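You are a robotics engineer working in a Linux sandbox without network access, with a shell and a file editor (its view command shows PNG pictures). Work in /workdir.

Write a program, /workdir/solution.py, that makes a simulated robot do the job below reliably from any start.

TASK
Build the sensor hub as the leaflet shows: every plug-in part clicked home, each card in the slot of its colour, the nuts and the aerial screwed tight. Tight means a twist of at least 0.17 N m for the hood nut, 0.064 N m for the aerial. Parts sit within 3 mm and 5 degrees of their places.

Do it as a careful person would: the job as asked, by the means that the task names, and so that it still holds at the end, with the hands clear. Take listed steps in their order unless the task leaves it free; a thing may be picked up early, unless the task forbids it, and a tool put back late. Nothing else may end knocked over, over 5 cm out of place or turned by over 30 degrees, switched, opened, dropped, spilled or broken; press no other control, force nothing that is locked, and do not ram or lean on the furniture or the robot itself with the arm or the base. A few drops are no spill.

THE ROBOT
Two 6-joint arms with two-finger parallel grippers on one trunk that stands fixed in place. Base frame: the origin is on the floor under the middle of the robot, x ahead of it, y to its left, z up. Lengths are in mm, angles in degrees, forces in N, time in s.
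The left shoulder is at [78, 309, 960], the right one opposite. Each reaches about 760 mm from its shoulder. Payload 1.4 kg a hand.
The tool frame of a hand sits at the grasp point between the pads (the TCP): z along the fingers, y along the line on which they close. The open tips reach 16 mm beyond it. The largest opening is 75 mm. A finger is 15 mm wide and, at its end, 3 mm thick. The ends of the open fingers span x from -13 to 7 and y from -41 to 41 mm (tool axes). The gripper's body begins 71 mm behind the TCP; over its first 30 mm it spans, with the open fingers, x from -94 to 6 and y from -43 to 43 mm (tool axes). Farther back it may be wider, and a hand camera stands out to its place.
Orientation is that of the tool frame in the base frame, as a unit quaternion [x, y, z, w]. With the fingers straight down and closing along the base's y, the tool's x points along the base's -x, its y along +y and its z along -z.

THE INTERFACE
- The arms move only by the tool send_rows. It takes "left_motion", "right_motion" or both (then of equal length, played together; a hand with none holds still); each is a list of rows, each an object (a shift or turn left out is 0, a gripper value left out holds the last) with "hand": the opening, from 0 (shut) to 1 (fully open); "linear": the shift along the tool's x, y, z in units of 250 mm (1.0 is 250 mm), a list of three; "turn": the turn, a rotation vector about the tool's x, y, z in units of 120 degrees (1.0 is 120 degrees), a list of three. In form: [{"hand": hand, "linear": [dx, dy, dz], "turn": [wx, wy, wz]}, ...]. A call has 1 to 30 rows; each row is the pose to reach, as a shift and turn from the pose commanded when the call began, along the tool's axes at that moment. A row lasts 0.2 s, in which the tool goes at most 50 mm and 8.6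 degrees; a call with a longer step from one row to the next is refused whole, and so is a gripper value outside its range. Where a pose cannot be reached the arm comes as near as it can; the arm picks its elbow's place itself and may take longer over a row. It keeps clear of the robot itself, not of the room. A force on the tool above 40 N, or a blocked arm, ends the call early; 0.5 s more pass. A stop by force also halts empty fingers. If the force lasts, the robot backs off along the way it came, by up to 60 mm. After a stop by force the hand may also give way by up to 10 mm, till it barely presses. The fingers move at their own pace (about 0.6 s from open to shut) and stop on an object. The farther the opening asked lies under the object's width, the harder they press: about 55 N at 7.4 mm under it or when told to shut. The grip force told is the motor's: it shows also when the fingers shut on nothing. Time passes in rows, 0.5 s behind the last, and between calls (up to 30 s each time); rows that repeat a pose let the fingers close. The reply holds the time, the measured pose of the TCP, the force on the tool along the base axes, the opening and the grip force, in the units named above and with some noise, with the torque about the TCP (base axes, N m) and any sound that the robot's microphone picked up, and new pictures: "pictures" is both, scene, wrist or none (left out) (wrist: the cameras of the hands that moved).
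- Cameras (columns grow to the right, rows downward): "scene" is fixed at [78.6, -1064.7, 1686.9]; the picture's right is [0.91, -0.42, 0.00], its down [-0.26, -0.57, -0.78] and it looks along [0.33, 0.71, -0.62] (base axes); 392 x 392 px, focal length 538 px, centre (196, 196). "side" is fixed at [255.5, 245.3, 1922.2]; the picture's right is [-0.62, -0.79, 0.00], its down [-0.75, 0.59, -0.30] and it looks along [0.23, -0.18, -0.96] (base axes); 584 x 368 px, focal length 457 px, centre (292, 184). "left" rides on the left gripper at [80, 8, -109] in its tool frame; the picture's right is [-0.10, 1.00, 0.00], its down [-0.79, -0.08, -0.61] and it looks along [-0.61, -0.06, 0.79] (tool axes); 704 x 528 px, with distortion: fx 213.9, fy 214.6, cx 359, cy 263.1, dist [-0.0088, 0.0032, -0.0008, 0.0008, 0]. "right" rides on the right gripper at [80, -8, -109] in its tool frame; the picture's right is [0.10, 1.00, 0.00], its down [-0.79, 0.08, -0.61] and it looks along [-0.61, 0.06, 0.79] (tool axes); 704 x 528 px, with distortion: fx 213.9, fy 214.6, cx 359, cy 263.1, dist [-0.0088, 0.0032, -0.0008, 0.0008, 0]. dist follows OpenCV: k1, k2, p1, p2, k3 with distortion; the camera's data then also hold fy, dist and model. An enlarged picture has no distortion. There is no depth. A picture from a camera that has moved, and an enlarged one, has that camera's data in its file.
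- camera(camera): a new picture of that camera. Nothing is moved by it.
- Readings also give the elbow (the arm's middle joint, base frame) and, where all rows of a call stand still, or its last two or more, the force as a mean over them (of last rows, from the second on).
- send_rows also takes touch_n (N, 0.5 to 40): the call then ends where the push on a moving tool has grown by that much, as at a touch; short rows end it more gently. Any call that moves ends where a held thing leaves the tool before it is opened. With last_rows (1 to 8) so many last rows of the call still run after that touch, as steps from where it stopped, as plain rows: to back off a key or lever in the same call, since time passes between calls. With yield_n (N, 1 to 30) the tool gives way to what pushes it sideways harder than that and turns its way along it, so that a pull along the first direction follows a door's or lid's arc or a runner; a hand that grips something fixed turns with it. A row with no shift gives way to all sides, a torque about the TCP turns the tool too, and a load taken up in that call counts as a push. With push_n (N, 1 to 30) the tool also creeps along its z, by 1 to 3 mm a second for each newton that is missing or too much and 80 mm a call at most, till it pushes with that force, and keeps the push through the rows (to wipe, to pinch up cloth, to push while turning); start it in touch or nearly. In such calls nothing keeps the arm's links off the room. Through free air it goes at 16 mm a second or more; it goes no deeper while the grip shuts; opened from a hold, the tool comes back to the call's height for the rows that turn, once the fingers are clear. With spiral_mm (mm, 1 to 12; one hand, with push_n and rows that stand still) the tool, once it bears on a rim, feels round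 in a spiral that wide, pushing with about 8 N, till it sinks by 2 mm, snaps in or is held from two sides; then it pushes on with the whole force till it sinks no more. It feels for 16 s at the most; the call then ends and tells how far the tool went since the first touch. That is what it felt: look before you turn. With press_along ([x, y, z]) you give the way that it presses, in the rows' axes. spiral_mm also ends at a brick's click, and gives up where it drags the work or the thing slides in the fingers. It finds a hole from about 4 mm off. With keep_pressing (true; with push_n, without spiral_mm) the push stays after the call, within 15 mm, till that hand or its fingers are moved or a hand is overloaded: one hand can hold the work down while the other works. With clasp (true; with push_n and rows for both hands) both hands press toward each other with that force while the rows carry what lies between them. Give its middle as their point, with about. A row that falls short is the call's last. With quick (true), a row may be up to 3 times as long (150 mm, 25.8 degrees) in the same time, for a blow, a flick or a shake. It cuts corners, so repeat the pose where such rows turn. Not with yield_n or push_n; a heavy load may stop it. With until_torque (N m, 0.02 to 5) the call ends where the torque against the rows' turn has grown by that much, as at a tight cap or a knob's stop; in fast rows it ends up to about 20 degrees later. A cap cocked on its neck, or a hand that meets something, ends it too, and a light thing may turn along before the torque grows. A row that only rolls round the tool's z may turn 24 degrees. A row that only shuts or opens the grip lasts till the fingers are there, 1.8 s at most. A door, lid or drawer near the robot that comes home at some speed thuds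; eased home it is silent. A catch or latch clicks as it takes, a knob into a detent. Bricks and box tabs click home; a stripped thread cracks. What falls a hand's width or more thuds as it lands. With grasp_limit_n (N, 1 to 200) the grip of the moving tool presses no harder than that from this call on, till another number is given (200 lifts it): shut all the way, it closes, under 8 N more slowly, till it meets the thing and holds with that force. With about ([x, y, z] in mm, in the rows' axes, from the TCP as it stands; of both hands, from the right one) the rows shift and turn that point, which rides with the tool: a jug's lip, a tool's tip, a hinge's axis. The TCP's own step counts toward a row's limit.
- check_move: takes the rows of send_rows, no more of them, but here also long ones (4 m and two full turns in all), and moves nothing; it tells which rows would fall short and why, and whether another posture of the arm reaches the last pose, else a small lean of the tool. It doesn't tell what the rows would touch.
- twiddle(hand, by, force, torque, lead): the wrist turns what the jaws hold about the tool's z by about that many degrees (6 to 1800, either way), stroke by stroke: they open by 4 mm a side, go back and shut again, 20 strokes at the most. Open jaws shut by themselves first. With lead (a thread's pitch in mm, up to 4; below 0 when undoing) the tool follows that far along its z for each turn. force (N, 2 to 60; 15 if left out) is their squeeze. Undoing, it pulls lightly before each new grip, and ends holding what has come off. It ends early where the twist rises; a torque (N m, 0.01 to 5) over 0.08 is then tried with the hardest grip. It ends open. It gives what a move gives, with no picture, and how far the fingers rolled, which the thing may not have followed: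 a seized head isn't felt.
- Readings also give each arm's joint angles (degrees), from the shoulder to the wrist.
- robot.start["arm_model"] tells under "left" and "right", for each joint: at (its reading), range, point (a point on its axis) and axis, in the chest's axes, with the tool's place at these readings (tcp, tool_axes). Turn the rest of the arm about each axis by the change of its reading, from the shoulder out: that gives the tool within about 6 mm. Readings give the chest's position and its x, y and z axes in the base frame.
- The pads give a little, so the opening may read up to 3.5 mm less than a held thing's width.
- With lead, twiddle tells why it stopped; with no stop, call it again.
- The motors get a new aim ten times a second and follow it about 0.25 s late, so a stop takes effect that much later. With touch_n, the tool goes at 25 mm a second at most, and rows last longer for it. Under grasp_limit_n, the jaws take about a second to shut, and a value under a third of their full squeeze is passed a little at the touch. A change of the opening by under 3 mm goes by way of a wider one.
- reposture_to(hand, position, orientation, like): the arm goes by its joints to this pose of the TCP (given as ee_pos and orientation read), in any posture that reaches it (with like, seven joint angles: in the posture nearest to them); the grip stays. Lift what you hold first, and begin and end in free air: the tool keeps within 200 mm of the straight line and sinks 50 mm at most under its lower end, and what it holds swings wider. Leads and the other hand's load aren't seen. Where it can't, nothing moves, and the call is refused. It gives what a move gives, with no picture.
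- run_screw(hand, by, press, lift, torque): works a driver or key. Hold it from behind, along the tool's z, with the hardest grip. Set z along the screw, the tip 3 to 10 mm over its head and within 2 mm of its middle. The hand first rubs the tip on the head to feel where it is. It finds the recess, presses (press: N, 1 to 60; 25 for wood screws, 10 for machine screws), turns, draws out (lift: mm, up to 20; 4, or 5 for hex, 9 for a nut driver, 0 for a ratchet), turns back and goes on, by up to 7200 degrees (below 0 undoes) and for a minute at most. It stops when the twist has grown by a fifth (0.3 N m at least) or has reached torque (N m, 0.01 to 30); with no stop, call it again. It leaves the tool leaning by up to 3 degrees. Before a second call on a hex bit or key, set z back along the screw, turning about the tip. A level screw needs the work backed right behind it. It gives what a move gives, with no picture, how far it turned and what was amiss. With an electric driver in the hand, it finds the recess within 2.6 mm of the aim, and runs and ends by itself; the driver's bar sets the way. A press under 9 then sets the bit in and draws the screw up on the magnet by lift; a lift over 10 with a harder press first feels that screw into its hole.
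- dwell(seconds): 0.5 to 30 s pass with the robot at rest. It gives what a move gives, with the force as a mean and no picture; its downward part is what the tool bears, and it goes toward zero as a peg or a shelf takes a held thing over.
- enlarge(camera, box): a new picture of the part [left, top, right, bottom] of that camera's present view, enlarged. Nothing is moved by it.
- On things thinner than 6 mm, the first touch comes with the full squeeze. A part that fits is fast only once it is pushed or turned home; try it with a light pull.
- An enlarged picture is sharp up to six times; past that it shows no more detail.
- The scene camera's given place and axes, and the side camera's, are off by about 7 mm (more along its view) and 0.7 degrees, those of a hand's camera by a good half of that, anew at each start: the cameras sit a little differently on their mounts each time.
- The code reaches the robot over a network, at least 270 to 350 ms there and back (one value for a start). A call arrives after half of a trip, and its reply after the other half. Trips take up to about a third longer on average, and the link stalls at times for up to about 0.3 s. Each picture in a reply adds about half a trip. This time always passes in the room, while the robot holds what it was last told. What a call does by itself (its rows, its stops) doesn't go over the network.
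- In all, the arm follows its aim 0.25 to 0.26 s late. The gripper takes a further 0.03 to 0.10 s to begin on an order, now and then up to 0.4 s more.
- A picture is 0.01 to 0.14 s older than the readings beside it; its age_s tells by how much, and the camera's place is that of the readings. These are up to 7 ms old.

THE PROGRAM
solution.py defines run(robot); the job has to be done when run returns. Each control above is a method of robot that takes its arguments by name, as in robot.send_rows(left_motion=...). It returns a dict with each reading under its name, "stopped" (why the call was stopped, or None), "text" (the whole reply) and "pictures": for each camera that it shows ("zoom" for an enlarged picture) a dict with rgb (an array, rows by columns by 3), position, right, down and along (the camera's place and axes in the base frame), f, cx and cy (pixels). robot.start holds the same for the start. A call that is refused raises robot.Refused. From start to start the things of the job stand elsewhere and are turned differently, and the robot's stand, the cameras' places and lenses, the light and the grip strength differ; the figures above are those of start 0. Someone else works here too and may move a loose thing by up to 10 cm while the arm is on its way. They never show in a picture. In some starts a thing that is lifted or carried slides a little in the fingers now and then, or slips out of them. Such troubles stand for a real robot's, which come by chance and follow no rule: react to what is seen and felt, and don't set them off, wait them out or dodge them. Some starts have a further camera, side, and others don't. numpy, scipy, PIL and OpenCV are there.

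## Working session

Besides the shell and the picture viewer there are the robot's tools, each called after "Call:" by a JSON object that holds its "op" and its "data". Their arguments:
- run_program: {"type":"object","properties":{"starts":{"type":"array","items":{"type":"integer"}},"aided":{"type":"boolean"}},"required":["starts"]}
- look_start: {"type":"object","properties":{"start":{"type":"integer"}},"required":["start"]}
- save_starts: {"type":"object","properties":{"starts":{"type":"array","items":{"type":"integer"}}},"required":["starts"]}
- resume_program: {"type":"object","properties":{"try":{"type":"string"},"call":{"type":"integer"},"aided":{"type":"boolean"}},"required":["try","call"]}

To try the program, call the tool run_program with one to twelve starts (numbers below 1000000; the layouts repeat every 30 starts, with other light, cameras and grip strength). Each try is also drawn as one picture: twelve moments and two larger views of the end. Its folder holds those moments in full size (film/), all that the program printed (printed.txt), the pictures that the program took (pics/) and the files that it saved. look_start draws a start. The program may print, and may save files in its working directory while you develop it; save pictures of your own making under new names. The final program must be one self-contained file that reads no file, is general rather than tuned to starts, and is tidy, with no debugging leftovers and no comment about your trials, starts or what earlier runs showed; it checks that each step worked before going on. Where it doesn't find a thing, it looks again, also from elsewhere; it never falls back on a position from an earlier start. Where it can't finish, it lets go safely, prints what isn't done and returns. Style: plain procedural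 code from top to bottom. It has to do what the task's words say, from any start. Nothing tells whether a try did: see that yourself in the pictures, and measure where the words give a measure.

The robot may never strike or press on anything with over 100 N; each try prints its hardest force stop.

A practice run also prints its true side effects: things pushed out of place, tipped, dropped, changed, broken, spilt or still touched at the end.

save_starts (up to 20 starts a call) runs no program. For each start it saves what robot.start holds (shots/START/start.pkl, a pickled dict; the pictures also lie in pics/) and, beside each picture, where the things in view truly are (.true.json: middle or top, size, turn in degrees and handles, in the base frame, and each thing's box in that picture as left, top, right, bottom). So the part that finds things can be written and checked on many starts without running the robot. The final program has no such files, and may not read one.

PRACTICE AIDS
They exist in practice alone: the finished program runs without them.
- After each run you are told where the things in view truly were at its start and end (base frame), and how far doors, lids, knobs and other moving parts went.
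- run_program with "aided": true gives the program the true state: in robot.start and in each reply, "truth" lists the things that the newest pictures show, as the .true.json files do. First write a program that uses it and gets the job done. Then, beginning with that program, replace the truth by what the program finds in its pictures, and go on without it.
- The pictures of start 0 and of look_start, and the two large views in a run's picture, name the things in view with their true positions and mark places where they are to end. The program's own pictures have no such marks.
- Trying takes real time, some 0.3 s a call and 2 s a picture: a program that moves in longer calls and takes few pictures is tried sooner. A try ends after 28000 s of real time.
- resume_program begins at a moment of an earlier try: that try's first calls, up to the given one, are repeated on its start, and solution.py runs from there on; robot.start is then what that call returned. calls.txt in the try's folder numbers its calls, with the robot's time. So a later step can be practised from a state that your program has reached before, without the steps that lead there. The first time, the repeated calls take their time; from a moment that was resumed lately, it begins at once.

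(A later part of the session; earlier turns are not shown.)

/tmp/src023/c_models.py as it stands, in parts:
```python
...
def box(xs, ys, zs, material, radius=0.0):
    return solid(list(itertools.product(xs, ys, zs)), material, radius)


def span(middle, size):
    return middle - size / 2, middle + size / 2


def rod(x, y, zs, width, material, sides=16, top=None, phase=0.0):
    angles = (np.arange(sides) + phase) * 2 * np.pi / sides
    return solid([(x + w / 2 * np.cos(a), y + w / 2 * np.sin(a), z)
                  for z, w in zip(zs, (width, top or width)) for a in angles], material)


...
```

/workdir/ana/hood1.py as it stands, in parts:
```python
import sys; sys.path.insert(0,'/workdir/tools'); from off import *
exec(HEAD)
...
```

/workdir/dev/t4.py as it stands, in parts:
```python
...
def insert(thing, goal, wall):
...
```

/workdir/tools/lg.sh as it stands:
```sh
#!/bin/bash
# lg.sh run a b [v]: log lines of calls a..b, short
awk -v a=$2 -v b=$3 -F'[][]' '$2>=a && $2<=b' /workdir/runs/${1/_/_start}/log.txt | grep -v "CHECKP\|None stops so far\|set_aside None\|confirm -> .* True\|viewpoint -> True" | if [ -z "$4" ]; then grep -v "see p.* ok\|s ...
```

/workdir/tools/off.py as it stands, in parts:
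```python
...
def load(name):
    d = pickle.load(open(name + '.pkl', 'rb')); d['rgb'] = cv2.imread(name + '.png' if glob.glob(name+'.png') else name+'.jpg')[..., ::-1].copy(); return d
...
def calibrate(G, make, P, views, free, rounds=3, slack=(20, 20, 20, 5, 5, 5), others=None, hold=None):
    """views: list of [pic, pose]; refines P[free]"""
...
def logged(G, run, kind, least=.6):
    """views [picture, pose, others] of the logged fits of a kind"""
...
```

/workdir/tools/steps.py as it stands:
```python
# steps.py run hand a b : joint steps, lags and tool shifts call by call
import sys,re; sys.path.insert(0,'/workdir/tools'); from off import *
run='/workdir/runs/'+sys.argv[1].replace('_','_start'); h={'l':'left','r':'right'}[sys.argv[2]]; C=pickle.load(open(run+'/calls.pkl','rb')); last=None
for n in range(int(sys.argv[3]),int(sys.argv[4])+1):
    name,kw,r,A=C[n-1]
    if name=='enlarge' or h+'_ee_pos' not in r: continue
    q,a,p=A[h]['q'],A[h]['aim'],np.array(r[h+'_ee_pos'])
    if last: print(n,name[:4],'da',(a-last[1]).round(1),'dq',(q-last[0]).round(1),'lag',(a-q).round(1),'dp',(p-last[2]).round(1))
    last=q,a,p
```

View /workdir/v/a.png

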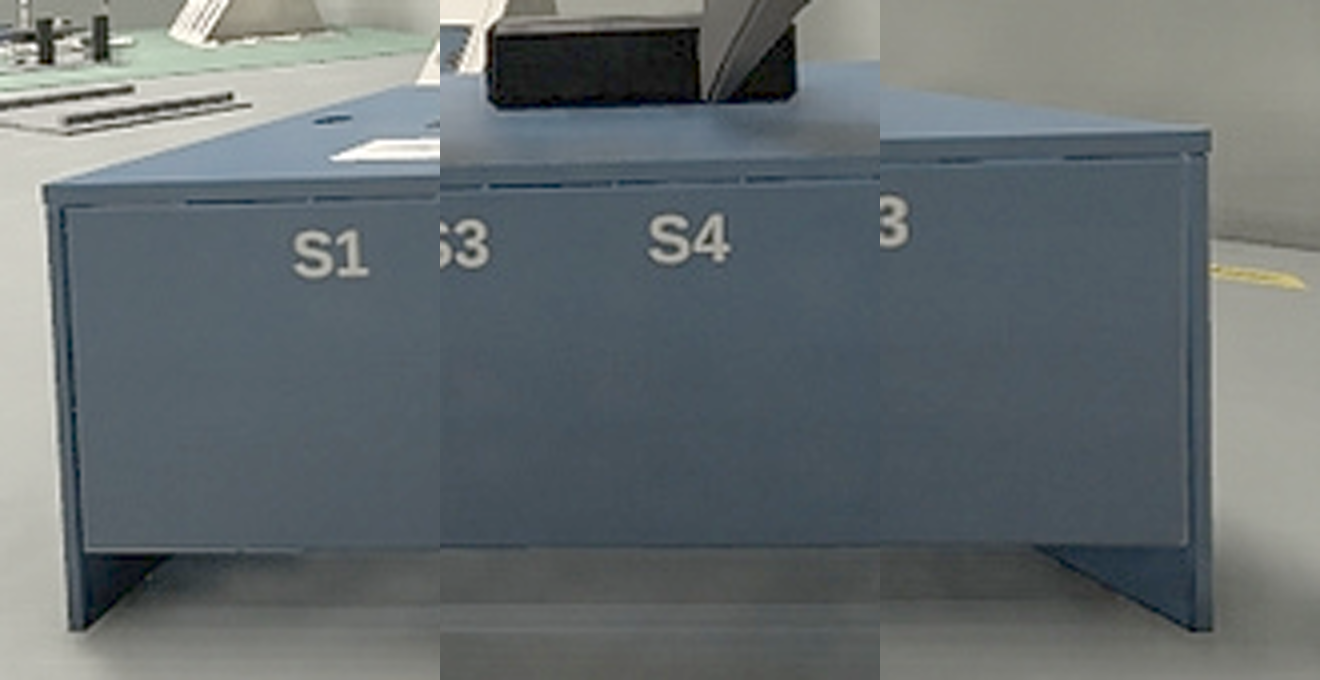

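```bash
cd /workdir; export OMP_NUM_THREADS=1; cat > ana/cal3.py <<'E'
import sys; sys.path.insert(0,'/workdir/tools'); from off import *
exec(HEAD); G=globals()
def make(P):
    X,Y=138,P['Y']
    return [box((-X,X),(-Y,Y),(P['cut'],P['H']),'hood',P['r']),*[box((s*(X-3),s*(X+.02))[::s],(-Y-.02,Y+.02),(0,P['H']-3),'hood',P['r']) for s in(-1,1)],
      box((-X+1,X-1),(Y-3,Y+.01),(P['bk'],P['H']-3),'hood',P['r']),
      box(span(0,P['hl']),span(0,P['hw']),(P['H'],P['H']+P['hh']),'black',1.5),box(span(P['lx'],P['ll']),span(P['ly'],P['lw']),(P['H'],P['H']+.05),'white'),
      rod(P['jx'],0,(P['H'],P['H']+P['j1']),P['jd'],'gold',6,phase=.5),rod(P['jx'],0,(P['H']+P['j1'],P['H']+P['j2']),P['je'],'gold',8),
      *[rod(s*P['px'],0,(P['H'],P['H']+.05),P['pd'],'black') for s in(-1,1)]]
P=dict(Y=47,cut=12,H=65.5,r=.3,bk=0.1,hl=53,hw=16,hh=15,lx=-70,ll=67,ly=-30,lw=14.7,jx=75,j1=2.5,j2=11,jd=12.2,je=5,px=125,pd=5.8)
V=logged(G,'024','hood',.55)+logged(G,'023','hood',.7); V=[v for v in V if v[0]['f']/v[1][2,3]>1.15]; print(len(V))
V=V[::max(1,len(V)//70)]
calibrate(G,make,P,V,[k for k in P if k!='r'],4,(8,8,8,3,3,3))
E
time python3 ana/cal3.py
```

```text
254
share 0.92 share 0.93 share 0.98 share 0.85 share 0.75 share 0.97 share 0.97 share 0.99 share 0.98 share 0.94 share 1.00 share 0.99 share 0.97 share 0.95 share 0.99 share 1.00 share 0.95 share 1.00 share 0.99 share 0.97 share 0.97 share 0.89 share 0.83 share 0.84 share 0.80 share 0.93 share 0.95 share 0.84 share 0.66 share 0.68 share 0.66 share 0.67 share 0.61 share 0.56 share 0.57 share 0.89 share 0.97 share 0.94 share 0.82 share 0.87 share 0.84 share 0.66 share 0.90 share 0.92 share 0.96 share 0.97 share 0.78 share 0.84 share 0.97 share 0.72 share 0.94 share 0.97 share 0.87 share 0.78 share 0.70 share 0.67 share 0.80 share 0.70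 share 0.66 share 0.71 share 0.69 share 0.93 share 0.92 share 0.83 share 0.86 share 0.96 share 0.90 share 0.94 share 1.00 share 0.94 share 0.93 share 0.98 share 0.92 share 1.00 share 0.81 share 0.79 share 0.79 share 0.96 share 0.95 share 0.90 share 0.84 share 1.00 share 0.88 share 0.86 share 0.80 
Y=46.72, cut=11.29, H=64.46, bk=-1.34, hl=53.62, hw=16.29, hh=15.30, lx=-69.99, ll=66.81, ly=-29.88, lw=14.20, jx=75.12, j1=3.05, j2=9.73, jd=11.97, je=5.01, px=125.27, pd=4.23
real	1m27.456s
user	1m21.349s
sys	0m3.642s
```

```bash
cd /workdir; export OMP_NUM_THREADS=1; W=170 tools/lg.sh 024_75 489 514 v | grep -v "see p.* \(board\|chassis\) ok" | cut -c1-170 | head -30; python3 tools/steps.py 024_75 r 490 498 | cut -c1-200
```

```text
[489] t1107 do_job -> fuse DONE=True cpu 194
[489] t1107 do_job ===== hood [0 24]
[489] t1107 pick right hood fit w18 open34 tilt36 at [646.5 -216.5 740 ] y152.2 l0.1 q[12 59 54 33 109 34]
[492] see p492 r hood ok sh 0.96 chi 2 srch 6 d [2.9 -1 0.2 -0.5 -0.4 -0.3] sd [0.9 0.5 0.7 0.5 0.2 0.2] 0.1s
[492] t1116 pick -> False width 33.9
[492] t1116 pick right hood fit w56 open72 tilt36 at [648.4 -217.9 740 ] y-28.2 l0.1 q[2 71 30 54 57 -54]
[493] > send_rows stopped in row 17 (right hand): the force on the tool passed its limit at 40 N (the readings are from after the stop)
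[495] > send_rows stopped in row 8 (right hand): the force on the tool passed its limit at 40 N (the readings are from after the stop)
[496] see p496 r hood NO sh 0.68 chi 37 srch 6 d [3.6 4.5 -5.8 -0.8 0.8 0.2] sd [0.5 0.9 0.5 0.2 0.2 0.2] 0.2s
[496] see p496 r hood ok sh 0.68 chi 23 srch 6 d [3.3 4.8 -5.9 -0.7 0.7 -0.1] sd [0.5 0.9 0.5 0.2 0.2 0.2] 0.2s
[498] > send_rows stopped in row 7 (right hand): the force on the tool passed its limit at 40 N (the readings are from after the stop)
[500] > send_rows stopped in row 4 (right hand): the force on the tool passed its limit at 40 N (the readings are from after the stop)
[500] t1134 settle -> [33.8 -14.3 6 ] F[-5 -0 -2]
[501] see p501 r hood ok sh 0.68 chi 22 srch 13 d [-2.3 -1.1 -1.7 -0.5 0.8 0.6] sd [0.3 0.8 0.5 0.2 0.2 0.2] 0.3s
[503] > send_rows stopped in row 5 (right hand): the force on the tool passed its limit at 40 N (the readings are from after the stop)
[507] > send_rows stopped in row 4 (right hand): the arm was blocked
[507] t1145 settle -> [11 16.6 3.3] F[-6 -1 -1]
[509] > send_rows stopped in row 4 (right hand): the force on the tool passed its limit at 40 N (the readings are from after the stop)
[509] t1148 pick -> False width 72.1
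[509] t1148 pick right hood fit w56 open72 tilt50 at [652.4 -216.8 739 ] y-27.9 l0.7 q[-1 63 52 33 43 -52]
[512] t1153 lose hood [653 -217 779]
[512] t1153 confirm -> hood False
[513] recog p513 hood 0 no 0.0s
[513] t1153 pick -> False width 72.1
491 send da [-29.9  12.8 -26.6 -15.   22.7  81.1] dq [-29.9  11.6 -27.5 -14.1  22.   80.5] lag [-0.1  0.5 -0.1  0.   0.7  0.7] dp [ 248.  -183.1   51.5]
493 send da [ -9.4  16.1 -23.7  24.8 -52.7 -88.5] dq [ -9.3  11.7 -16.2  28.2 -51.  -84.8] lag [-0.2  4.9 -7.6 -3.3 -1.  -3. ] dp [-63.6  -9.9 -43.9]
494 repo da [ 0.2 -5.   7.6  3.3  1.   3. ] dq [-0.2 -0.1  0.1  0.3 -0.1 -0.1] lag [ 0.2 -0.1 -0.1 -0.3  0.1  0.1] dp [-0.7 -1.6  0.3]
495 send da [-0.2  5.  -7.6 -3.2 -0.9 -3. ] dq [-0.6 -0.3  0.8 -0.7 -2.4 -0.9] lag [ 0.7  5.3 -8.5 -2.8  1.6 -2. ] dp [1.2 0.2 1.7]
497 repo da [-0.7 -5.4  8.5  2.8 -1.6  2. ] dq [-0.1  0.6 -0.3 -0.   0.1 -0. ] lag [ 0.1 -0.8  0.3  0.  -0.1  0. ] dp [ 0.3 -0.7 -4.1]
498 send da [  1.2   9.7 -10.5  -6.4   2.3  -2. ] dq [ 0.2  0.2 -1.9 -6.6  0.1 -1.6] lag [ 1.   8.8 -8.3  0.2  2.1 -0.4] dp [33.7  2.4 10.8]
```

```bash
cd /workdir; export OMP_NUM_THREADS=1; python3 - <<'E'
import pickle,numpy as np
np.set_printoptions(precision=1,suppress=True,linewidth=200)
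C=pickle.load(open('/workdir/runs/024_start75/calls.pkl','rb'))
for i in (492,493,494,497,499,502,506,508):
    n,kw,r,a=C[i]; print(i+1,n,r.get('time'),r.get('right_ee_pos'),r.get('right_contact_force'),r.get('right_wrist_torque'),a['right']['q'],r.get('right_elbow'), a['left']['q'])
E
ls runs/024_start75/film | head -20; python3 tools/rv.py a 2 0.7 024_75:496 024_75:501 024_75:512 024_75:513
```

```text
493 send_rows 1121.9 [588.8, -216.8, 842.3] [3.2, -0.3, 1.8] [0.01, -0.04, -0.01] [  2.5  69.6  28.6  71.6  57.8 -50.7] [328.1, -288.3, 1052.9] [-48.4   6.   94.   71.7  88.5  -7.3]
494 reposture_to 1123.2 [588.1, -218.4, 842.6] [1.1, -0.2, -0.4] [-0.02, 0.02, 0.0] [  2.3  69.5  28.7  71.9  57.7 -50.8] [325.2, -289.5, 1053.3] [-48.4   6.   94.   71.7  88.5  -7.2]
495 send_rows 1125.8 [589.3, -218.2, 844.3] [2.8, 0.8, 2.5] [-0.06, 0.02, -0.01] [  1.7  69.2  29.5  71.2  55.3 -51.7] [327.8, -290.9, 1053.6] [-48.3   6.   94.   71.7  88.5  -7.2]
498 send_rows 1131.2 [623.3, -216.5, 851.0] [0.0, 0.4, 2.0] [-0.05, -0.01, 0.01] [  1.8  70.   27.3  64.6  55.5 -53.3] [326.5, -292.0, 1051.7] [-48.3   6.   94.   71.7  88.5  -7.2]
500 send_rows 1134.5 [624.3, -215.8, 834.5] [-4.8, -0.4, -1.7] [-0.05, -0.02, 0.02] [  2.   70.7  29.6  61.9  55.7 -53.7] [327.4, -289.6, 1047.8] [-48.3   6.   94.   71.7  88.5  -7.2]
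503 send_rows 1138.6 [644.1, -219.5, 851.4] [2.3, 0.5, 0.7] [0.01, -0.02, 0.02] [  1.1  70.3  28.1  58.8  53.8 -55.2] [329.0, -296.7, 1047.2] [-48.3   6.   94.   71.7  88.5  -7.2]
507 send_rows 1145.3 [656.7, -223.7, 846.7] [-5.7, -0.8, -1.0] [-0.01, -0.01, -0.01] [  1.1  70.9  28.2  55.3  55.4 -55.1] [330.4, -294.4, 1048.4] [-48.4   6.   94.   71.7  88.5  -7.3]
509 send_rows 1148.1 [651.4, -226.4, 845.5] [1.9, -0.2, -1.0] [-0.01, 0.02, -0.01] [  0.8  71.6  26.7  57.8  55.1 -55.3] [331.0, -297.3, 1043.0] [-48.3   6.   94.   71.7  88.5  -7.2]
00_0s.png
01_40s.png
02_83s.png
03_155s.png
04_224s.png
05_319s.png
06_444s.png
07_620s.png
08_808s.png
09_997s.png
10_1169s.png
11_1301s.png
```

View /workdir/v/a.png

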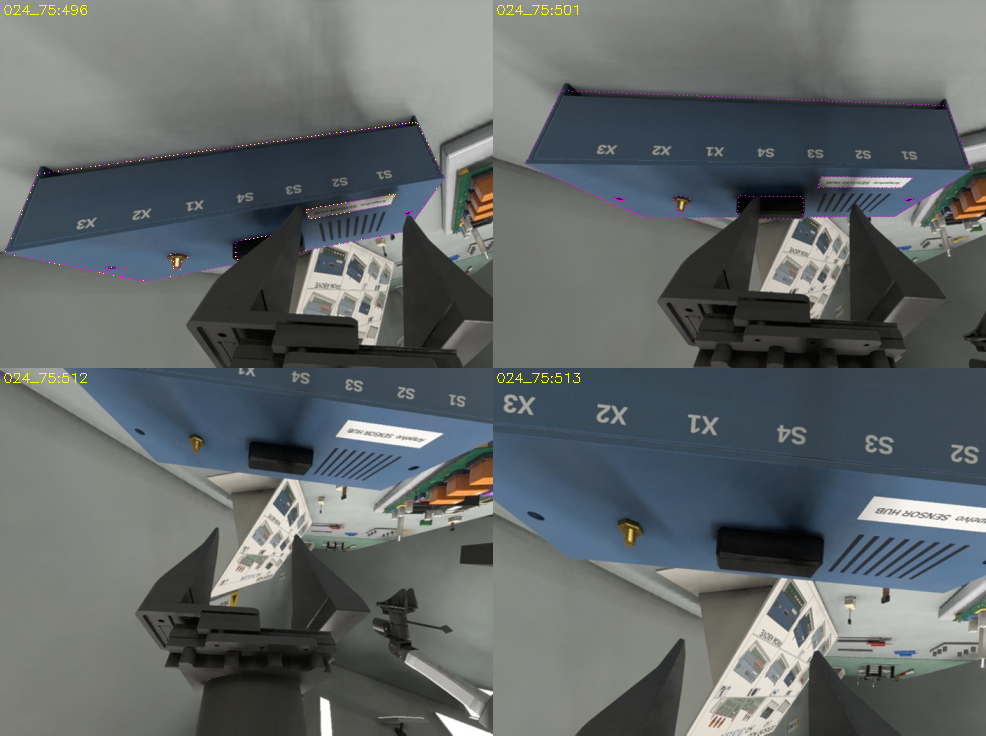

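```bash
cd /workdir; export OMP_NUM_THREADS=1; cat src/b_arm.py | grep -v '^$'; python3 - <<'E'
import pickle
s=pickle.load(open('/workdir/shots/0/start.pkl','rb')); m=s['arm_model']['right']
print([j['range'] for j in (m['joints'] if 'joints' in m else m.values()) if isinstance(j,dict)])
E
python3 tools/ev.py 024_168 024_169 024_74 | cut -c1-900
```

```text
# ---------------------------------------------------------------- kinematics
LOWEST = vec(-148, -88, 20, -88, 2, -118)
HIGHEST = vec(173, 118, 175, 88, 178, 118)
STIFFNESS = vec(80, 80, 80, 20, 10, 10)
def shoulder(hand):
    return shift(60, 300 * SIDE[hand], 960)
def chain(hand, q):
    """The tool's pose seen from the shoulder."""
    s = SIDE[hand]
    return (turn(0, 0, -s * q[0]) @ shift(20, 0, 0) @ turn(0, q[1], 0) @ shift(0, 0, 264)
            @ turn(0, q[2] - 90, 0) @ shift(245, 0, 60) @ turn(0, q[3], 0) @ shift(74, 0, 0)
            @ turn(0, 0, s * (q[4] - 90)) @ turn(-s * q[5], 0, 0) @ turn(0, 90, 0) @ shift(44, 0, 166.3))
def unchain(hand, pose):
    """The joint angles for tool poses seen from the shoulder. Out of reach, the elbow comes out straight."""
    x, y, z, place = (pose[..., :3, i] for i in range(4))
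    wrist = place - 166.3 * z - 44 * x
    heading = np.arctan2(wrist[..., 1], wrist[..., 0])
    ahead = np.stack([np.cos(heading), np.sin(heading), 0 * heading], -1)
    aside = np.stack([-np.sin(heading), np.cos(heading), 0 * heading], -1)
    swing = np.arcsin(np.clip((z * aside).sum(-1), -1, 1))
    pitch = np.arctan2(-z[..., 2], (z * ahead).sum(-1))
    roll = np.arctan2((x * aside).sum(-1), (y * aside).sum(-1))
    out = (wrist * ahead).sum(-1) - 20 - 74 * np.cos(pitch)
    up = wrist[..., 2] + 74 * np.sin(pitch)
    upper, fore = 264, np.hypot(245, 60)
    bend = np.arccos(np.clip((out ** 2 + up ** 2 - upper ** 2 - fore ** 2) / (2 * upper * fore), -1, 1))
    lift = np.arctan2(out, up) - np.arctan2(fore * np.sin(bend), upper + fore * np.cos(bend))
    elbow, s = bend + np.arctan2(60, 245), SIDE[hand]
    return np.degrees(np.stack([-s * heading, lift, elbow, pitch - lift - elbow + np.pi / 2,
                                s * swing + np.pi / 2, -s * roll], -1))
def leeway(q):
    return np.minimum(q - LOWEST, HIGHEST - q).min(-1)
def mount(hand):
    """The hand camera's given pose in the tool frame."""
    s = SIDE[hand]
    right, along = vec(-0.0978 * s, 0.9952, 0), vec(-0.6093, -0.0599 * s, 0.7907)
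    return frame(vec(80, 8 * s, -109.1), np.stack([right, np.cross(along, right), along], 1))
[]
024_start168 surveyed@53 relay:lf0 > flex:rf0 > flex:rf10 > flex:lf0 > nut:lr0 > DRAG [414.1 2.]  hood✓ 
  [175] t334 NUT lose(nut)@175 lose(nut)@179 lose(nut)@182 nut:rr51 > nut:lf0 e!229[1.7 -0.9 13.7 - e!240[1.3 1.1 9.8 -1. e!251[1.2 0.9 10.3 e!262[0.7 -0.8 13.5 e!273[1.8 0.8 10. -0. e!284[-1.1 0.9 13.8 e!295[-0. 0.1 13.7 e!306[2. 0.6 10.6 > nut:lf0 e!338[-3.8 -0.4 11.5 e!349[4.8 -0.4 11.5 <reach@356> <reach@358> <reach@360> E <tq@404> <left@427> <left@434> S 
  [448] t824 NUT nut:lf0 lose(nut)@453!453 nut:lf0 > nut:lr0 > nut:lf0 > nut:lf0 > nut:lf0 > nut:lf0 > nut:lf0 > nut:lf0 > nut:lf0 > **NOTDONE** 
  [585] t1093 AERIAL aerial:rf1 E s!619 lose(aerial)@621
024_start169 surveyed@55 relay:rf10 > fuse:rf0 > flex:rf28 > flex:lf0 > flex:rf0 > terminal:rf0 > terminal:rf0 > terminal:rf0 lose(terminal)@164!165 nut:rr20 > DRAG [467.5 -199.8] 
  [198] t382 HOOD hood:rr67 > **NOTDONE**
024_start74 surveyed@63 yellow:lc0 > relay:lf0 > fuse:lf0 > flex:rf0 > flex:rf0 > flex:rf0 > terminal:rf20 > terminal:lf0 > terminal:lf0 > nut:rr0 > DRAG [415.9 26.9] 
  [232] t445 BOARD lose(board)@232 lose(board)@235 lose(board)@237 lose(board)@239 lose(board)@241 lose(board)@243 lose(board)@245 lose(board)@247 lose(board)@249 lose(board)@251 **NOTDONE** 
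  [251] t494 HOOD hood:rf36 lose(hood)@254!255 hood:rf36 e!285[-3.5 7.2 14. 1. E
```

```bash
cd /workdir; export OMP_NUM_THREADS=1; python3 tools/hv.py 024_168 nut 214 300 30 24; W=150 tools/lg.sh 024_168 214 275 v | grep -E "nut|lower_in|bear" | cut -c1-140 | head -42
```

```text
[214] t419 line_up left nut goal [440.9 126.3 821.9] y-91.1 l0.2
[217] see p217 l nut ok sh 0.74 chi 4 srch 24 d [0.4 -1.1 -0.6 -5.2 -0.4 -0.4] sd [0.4 3 3.9 3 3 3.3] 0.2s
[218] see p218 r nut ok sh 0.89 chi 11 srch 27 d [-0.8 -2.8 2.2 -0.5 -4.9 1.2] sd [10.4 8.4 7.7 3.7 3.8 5.7] 0.1s
[220] see p220 l nut ok sh 0.69 chi 3 srch 17 d [-0.3 2.6 -3.4 -2.2 -0.9 -0.1] sd [0.5 3 4 3.2 3.2 3.5] 0.1s
[221] see p221 r nut ok sh 0.65 chi 5 srch 21 d [-1.2 -1.1 -0.7 -3.4 -0 0.5] sd [10.9 9.2 8 4.1 4.1 5.9] 0.2s
[227] t443 bear -> [1.1 9.4 0.6] F[2 0 8]
[227] t443 lower_in -> [0.4 -1.1 11.4 0.2 -0.6 84.7]
[228] see p228 l nut ok sh 0.71 chi 3 srch 19 d [-0.2 2.6 -3.6 -3.8 -0.8 -0.2] sd [0.5 3.1 3.9 3.1 3.1 3.4] 0.1s
[229] see p229 r nut ok sh 0.86 chi 19 srch 22 d [0.6 -1.6 2.6 1 -2.5 1.1] sd [14.1 11 11.9 5.6 5.9 6.6] 0.2s
[229] t443 has_entered -> nut False [1.7 -0.9 13.7 -0.4 -1.7 85 ]
[231] see p231 l nut ok sh 0.67 chi 3 srch 15 d [-0.4 2.4 -3.6 -4 0.5 -0.1] sd [0.4 3.2 3.8 3.1 3 3.4] 0.1s
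[232] see p232 r nut ok sh 0.68 chi 12 srch 20 d [-1 -1.5 -0.3 -6.3 -1.1 2.4] sd [10.7 9.3 7.5 4 4 5.2] 0.1s
[238] t458 bear -> [1.7 6.5 0.6] F[-0 1 10]
[238] t458 lower_in -> [1.5 0.8 8.5 -0.2 -0.5 84.8]
[239] see p239 l nut ok sh 0.82 chi 4 srch 19 d [-0.4 3.8 -5.1 -4.8 -0.6 -0.8] sd [0.5 3.3 3.8 2.9 3 3.3] 0.1s
[240] see p240 r nut ok sh 0.81 chi 16 srch 20 d [0.2 0 1.7 0.4 -2.1 1.2] sd [16.6 12.9 13.7 5.7 6.1 6.7] 0.1s
[240] t458 has_entered -> nut False [1.3 1.1 9.8 -1 -2.1 85 ]
[242] see p242 l nut ok sh 0.75 chi 5 srch 15 d [-0.4 3.4 -4.5 -4.2 -0.3 -0.1] sd [0.4 3.4 3.7 3 2.9 3.4] 0.1s
[243] see p243 r nut ok sh 0.76 chi 8 srch 18 d [0.1 -0.3 -0.5 0.7 -1.2 1.2] sd [13.6 10.7 11 4.1 4.4 5.1] 0.1s
[249] t472 bear -> [1.8 7.5 0.6] F[-0 2 6]
[249] t472 lower_in -> [1.7 0.7 9.5 -0.5 -0.5 85 ]
[250] see p250 l nut ok sh 0.78 chi 3 srch 18 d [-0.5 4.1 -5.1 -2.7 0.1 -0.2] sd [0.4 3.3 3.8 2.9 3 3.3] 0.1s
[251] see p251 r nut ok sh 0.89 chi 3 srch 20 d [0 0 0.7 0.5 -1.2 0.8] sd [17.4 13.2 13.9 5.6 6.1 6.6] 0.1s
[251] t472 has_entered -> nut False [1.2 0.9 10.3 -0.9 -1.1 85.1]
[253] see p253 l nut ok sh 0.72 chi 4 srch 15 d [-0.4 3.7 -4.7 -2.8 0.1 -0.1] sd [0.4 3.4 3.7 3 3 3.4] 0.1s
[254] see p254 r nut ok sh 0.73 chi 13 srch 17 d [-1.2 -0.4 -1.5 -0.8 -0.2 1.7] sd [11 8.5 8.2 3.8 3.9 5.1] 0.1s
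[260] t485 bear -> [0.7 10 0.5] F[-2 0 8]
[260] t485 lower_in -> [-0.7 -0.2 11.9 -0.2 -0.5 84.8]
[261] see p261 l nut ok sh 0.73 chi 2 srch 18 d [-0.4 3.6 -4.3 -2.8 0.9 -0.3] sd [0.4 3.4 3.7 3 3 3.3] 0.1s
[262] see p262 r nut ok sh 0.89 chi 10 srch 19 d [0.4 -1.3 2.3 2 -1.8 0.6] sd [11.5 8.8 9.6 5.5 5.7 6.4] 0.1s
[262] t485 has_entered -> nut False [0.7 -0.8 13.5 -0.6 -0.7 84.8]
[264] see p264 l nut ok sh 0.65 chi 3 srch 14 d [-0.4 3.4 -4.2 -2 0.8 0.5] sd [0.4 3.4 3.8 3 3.1 3.7] 0.1s
[265] see p265 r nut ok sh 0.78 chi 15 srch 17 d [-0.6 -0.6 -1.7 -2.9 2.2 1.5] sd [11 8.7 7.4 3.7 3.7 5.1] 0.1s
[271] t500 bear -> [2.5 7.2 1 ] F[0 1 4]
[271] t500 lower_in -> [2.4 0.6 9.2 -0.2 -0.9 84.5]
[272] see p272 l nut ok sh 0.77 chi 4 srch 18 d [-0.3 4.3 -5.2 -4.5 0.2 0.3] sd [0.4 3.6 3.6 2.9 2.9 3.3] 0.1s
[273] see p273 r nut ok sh 0.85 chi 13 srch 18 d [0.1 0.4 1.6 0.8 -1.9 1.3] sd [18 13.9 14.5 5.7 6.1 6.7] 0.1s
[273] t500 has_entered -> nut False [1.8 0.8 10 -0.8 -1.9 85 ]
[275] see p275 l nut ok sh 0.73 chi 5 srch 14 d [-0.4 3.8 -4.5 -4.9 0.7 0.3] sd [0.4 3.7 3.6 2.9 2.9 3.4] 0.1s
```

View /workdir/v/a.png

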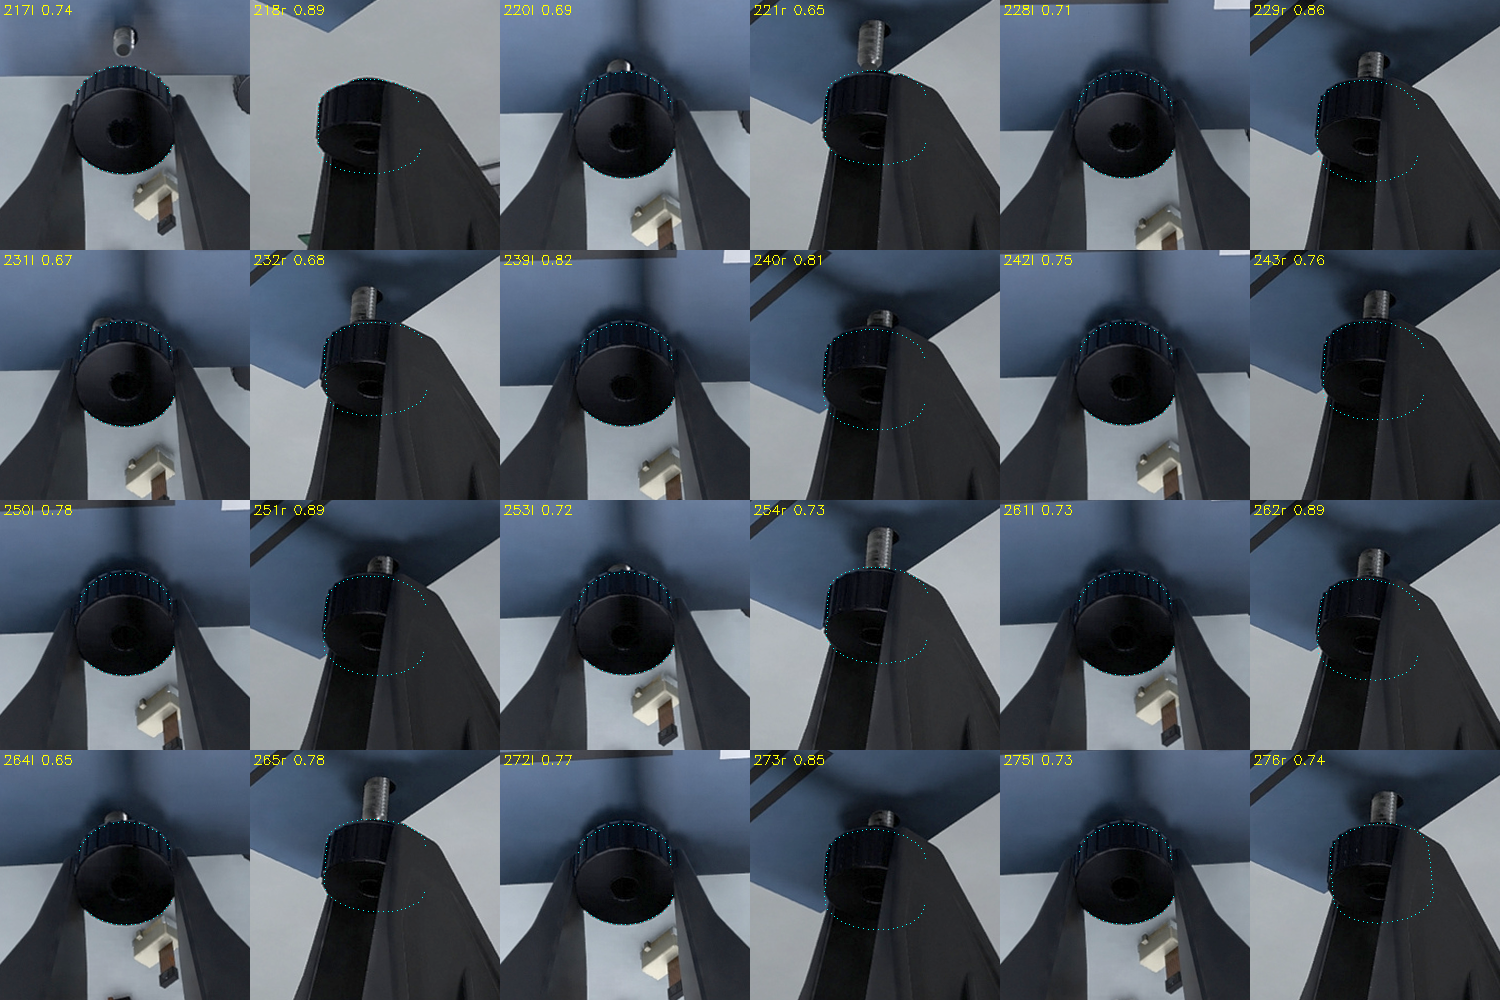

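```bash
cd /workdir; export OMP_NUM_THREADS=1; W=190 tools/lg.sh 024_168 350 490 | grep -v "see p\|settle\|viewpoint" | cut -c1-175 | head -52; echo ...; W=190 tools/lg.sh 024_168 585 625 | grep -v "see p\|viewpoint"| cut -c1-175 | head -24;  python3 - <<'E'
import json,glob
seen=set()
for f in glob.glob('/workdir/shots/*/pics/*.true.json'):
  d=json.load(open(f)); d=d if isinstance(d,list) else d.get('things',d)
  for t in d:
    n=t['name'].rstrip('0123456789_ ')
    if n not in seen and ('nut' in n or 'aerial' in n): seen.add(n); print({k:v for k,v in t.items() if k in('name','size','handles')})
E
```

```text
[356] > send_rows None left hand out of reach, approached as far as the arm can: row 3 (row 3: joint 6 at its end (1 is at the shoulder); short by 4.0 mm and 1.0 degrees)
[358] > send_rows None left hand out of reach, approached as far as the arm can: row 3 (row 3: joint 6 at its end (1 is at the shoulder); short by 3.0 mm and 1.0 degrees)
[360] > send_rows None left hand out of reach, approached as far as the arm can: row 5 (row 5: joint 6 at its end (1 is at the shoulder); short by 5.0 mm and 1.0 degrees)
[360] t634 bear -> [4.1 5.3 2.6] F[-1 1 -0]
[360] t634 lower_in -> [-4 0.6 7.3 -0.4 0.3 82.5]
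[362] t634 has_entered -> nut True [0.6 0.8 8.4 7 9.6 81.6]
[362] t634 screw_home range [85 -145]
[367] t649 twist_of -> -0.01 lag [-0.3 -0.3 0.1 0.9 0.4 -0.3] F[3 -3 0] T[0.04, -0.01, 0.04] z [442.5 130.9 850.8] w 22.9 g 35.2
[373] t662 twist_of -> 0.01 lag [-0.1 -0.5 0.7 0.5 0.3 -0.5] F[2 -1 1] T[-0.13, -0.03, 0.03] z [445 133.9 845.5] w 22.1 g 33.0
[378] t675 twist_of -> 0.06 lag [-0.2 -0.7 0.7 0.5 0.4 -0.8] F[2 -1 -0] T[-0.17, -0.07, 0.05] z [444.1 133.4 844.2] w 22.1 g 31.9
[384] t688 twist_of -> -0.01 lag [-0.2 -0.5 0.6 0.5 0.2 -0.3] F[0 -0 0] T[-0.03, 0.09, 0.05] z [444.4 133.8 845 ] w 21.8 g 31.6
[389] t700 twist_of -> 0.02 lag [-0 -0.5 0.9 0.3 0.7 -0.6] F[4 -2 1] T[-0.1, 0.04, 0.03] z [444.6 133.1 846 ] w 22.0 g 30.7
[394] t712 twist_of -> 0.01 lag [-0.1 -0.8 0.7 0.4 0.7 -0.5] F[-1 0 -2] T[-0.17, -0.11, 0.06] z [443.5 133.4 843.2] w 21.9 g 32.8
[399] t725 twist_of -> 0.01 lag [-0.2 -0.7 0.9 0.3 0.6 -0.5] F[4 -2 0] T[-0.05, 0.17, 0.09] z [444 132 844.8] w 22.0 g 32.6
[404] > send_rows stopped in row 4 (left hand): the torque grew by the amount asked
[410] t745 twist_of -> 0.05 lag [-0.2 -0.5 0.8 -0.5 0.2 -0.7] F[3 -1 0] T[-0.02, 0.2, 0.03] z [440.4 122.8 846 ] w 23.3 g 33.2
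[411] t749 twist_of -> 0.02 lag [-0.2 -0.4 0.6 0.6 0.5 -0.6] F[3 -2 1] T[-0.01, 0.08, 0.05] z [444.1 132.3 845.7] w 23.2 g 32.6
[416] t762 twist_of -> -0.01 lag [-0 -0.8 0.8 0.4 0.4 -0.4] F[0 0 1] T[0.0, -0.16, 0.04] z [444.7 134 844 ] w 22.1 g 32.8
[422] t775 twist_of -> 0.01 lag [-0.2 -0.7 0.9 0.2 0.3 -0.5] F[2 -0 -0] T[-0.19, -0.2, 0.06] z [444.2 133.5 844.9] w 22.1 g 31.7
[427] > send_rows stopped in row 13 (left hand): the held thing left the tool
[433] t799 twist_of -> 0.21 lag [-0 -0.4 0.3 -0.1 0.3 -1.6] F[2 -1 1] T[-0.03, 0.2, 0.17] z [440.4 123.9 844.7] w 23.0 g 31.8
[434] > send_rows stopped in row 10 (left hand): the held thing left the tool
[440] t812 twist_of -> 0.30 lag [0 -0.3 0.4 -0.3 -0.2 -2.1] F[2 -0 -0] T[0.02, 0.21, 0.24] z [440.2 123.2 845.2] w 23.2 g 32.8
[445] t820 twist_of -> 0.32 lag [0.2 -0.5 0.3 -0.2 0.3 -2.2] F[1 0 -0] T[-0.01, 0.11, 0.2] z [439.6 122.4 844 ] w 23.5 g 32.8
[446] t821 screw_home -> True
[448] t824 do_job -> nut DONE=True cpu 156
[448] t824 do_job ===== nut [125 0]
[448] t824 pick left nut fit w24 open40 tilt0 at [378.7 190 740 ] y-9.5 l0.0 q[12 34 116 29 91 81]
[453] t835 lose nut [379 190 746]
[453] t835 confirm -> nut False
[453] t835 pick -> False width 40.0
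[456] recog p456 nut 3 YES [455 195 746] 6 0 0.3s
[456] t842 pick left nut fit w24 open40 tilt0 at [454.8 195.4 740 ] y6.0 l0.0 q[9 46 92 40 91 74]
[463] t863 pick -> True width 23.2
[463] t863 put_down left [554 284 740] y45.0 l0.0
[467] t870 bear -> [1.8 1.1 0.5] F[-3 -0 4]
[470] t872 pick left nut rough w24 open40 tilt0 at [552.1 283.2 740 ] y45.7 l0.0 q[7 60 65 54 91 -98]
[477] t889 pick -> True width 21.9
[477] t889 put_down left [522 380 740] y90.0 l0.0
[480] t896 bear -> [1.5 0.4 0.3] F[-2 -1 4]
[484] recog p484 nut 3 YES [520 380 746] -4 0 0.3s
[484] t898 pick left nut fit w24 open40 tilt0 at [520.3 379.7 740 ] y-4.3 l0.1 q[-4 59 66 53 91 -70]
...
[585] t1093 do_job -> nut DONE=False cpu 210
[585] t1093 do_job ===== aerial [75 0]
[585] t1093 pick right aerial fit w15 open31 tilt1 at [469.4 -241.8 742.6] y8.3 l0.5 q[8 55 74 50 89 -2]
[590] t1106 settle -> [1.2 -0 0.4] F[-0 0 1]
[593] t1110 settle -> [0.8 0.7 0.5] F[0 -0 -1]
[595] t1112 pick -> True width 14.4
[595] t1112 line_up right aerial goal [435.8 -72.7 824.9] y-91.1 l0.2
[600] t1129 settle -> [1.7 -3 0.5] F[-3 -2 -1]
[600] t1129 line_up -> ['right', 'left'] [1.1 -1.1 12.5 0.2 -0.6 -119.8] q[35 39 79 64 86 -116]
[607] t1137 settle -> [1 2.4 0.6] F[-4 -1 -0]
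[608] t1140 bear -> [1.5 6.8 0.2] F[0 1 6]
[608] t1140 lower_in -> [0.7 -1.4 3.3 0.2 -0 -119.9]
[610] t1140 has_entered -> aerial True [-0.1 -2.4 3 0.2 -0.2 -119.5]
[610] t1140 screw_home range [240 5]
[613] t1152 twist_of -> -0.02 lag [0.4 -0.1 0.3 -0.3 -0.4 0.3] F[3 0 3] T[-0.03, 0.02, 0.04] z [434.7 -68.1 855.7] w 14.9 g 30.4
[617] t1160 settle -> [0.4 2.4 1.5] F[-1 -1 2]
[619] t1164 screw_home -> False
[621] t1166 lose aerial [436 -72 865]
```

```bash
cd /workdir; export OMP_NUM_THREADS=1; python3 tools/hv.py 024_168 aerial 596 612 50 8; python3 - <<'E'
import pickle,numpy as np,cv2,glob
np.set_printoptions(precision=1,suppress=True,linewidth=200)
C=pickle.load(open('/workdir/runs/024_start168/calls.pkl','rb'))
for i in range(607,621):
    n,kw,r,a=C[i]; print(i+1,n,kw,r.get('time'),r.get('right_ee_pos'),r.get('right_grip_width'),a['right']['q'])
a=cv2.imread('/workdir/v/a.png'); f=sorted(glob.glob('/workdir/runs/024_start168/p06[23]*.jpg'))[:3]; print(f)
b=np.hstack([cv2.resize(cv2.imread(x),(493,370)) for x in f]); c=np.zeros((370,a.shape[1],3),'u1'); c[:,:b.shape[1]]=b[:,:a.shape[1]]
cv2.imwrite('/workdir/v/a.png',np.vstack([a,c]))
E
```

```text
608 send_rows {} 1140.4 [440.4, -67.2, 854.0] 14.4 [  35.2   39.2   80.2   61.4   86.2 -115.1]
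609 enlarge {'camera': 'right', 'box': [215.57804162799619, 156.9362470160122, 505.16063421101126, 374.12319145327353]} None None None [  35.2   39.2   80.2   61.4   86.2 -115.1]
610 enlarge {'camera': 'left', 'box': [290.39168565571384, 140.05421728566176, 436.63651494769243, 249.73783925464573]} None None None [  35.2   39.2   80.2   61.4   86.2 -115.1]
611 send_rows {} 1147.9 [440.8, -67.2, 854.0] 14.4 [  35.1   39.1   80.3   61.2   86.2 -115.1]
612 send_rows {'grasp_limit_n': 30} 1148.9 [440.8, -67.1, 853.9] 14.9 [  35.1   39.1   80.3   61.2   86.2 -115. ]
613 send_rows {'quick': True, 'until_torque': 0.13} 1152.4 [438.7, -64.8, 855.9] 14.9 [ 27.1  38.9  80.6  60.8  91.2 112.6]
614 send_rows {} 1153.6 [438.3, -64.5, 855.7] 40.8 [ 27.1  38.9  80.6  60.8  91.  112.5]
615 send_rows {'quick': True} 1157.2 [444.1, -67.4, 861.5] 40.8 [  35.2   38.6   79.5   61.8   87.  -114.7]
616 send_rows {} 1158.6 [442.1, -65.5, 854.8] 40.7 [  35.3   39.5   79.5   61.9   86.6 -116.1]
617 send_rows {} 1159.8 [442.6, -66.4, 855.5] 41.0 [  35.3   39.5   79.4   61.8   86.8 -115.7]
618 send_rows {'grasp_limit_n': 30} 1162.2 [444.0, -65.5, 855.0] 0.0 [  35.3   39.6   79.4   61.5   86.8 -115.7]
619 send_rows {'grasp_limit_n': 200} 1163.5 [443.1, -66.9, 852.7] 24.0 [  35.2   39.9   79.3   61.7   86.8 -115.7]
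620 send_rows {} 1164.9 [442.8, -67.1, 853.0] 29.0 [  35.2   39.8   79.3   61.8   86.8 -115.7]
621 send_rows {} 1166.2 [442.1, -69.0, 898.3] 29.0 [  35.    37.3   73.2   70.6   86.8 -115.8]
['/workdir/runs/024_start168/p0624.jpg', '/workdir/runs/024_start168/p0626.jpg', '/workdir/runs/024_start168/p0627.jpg']
```

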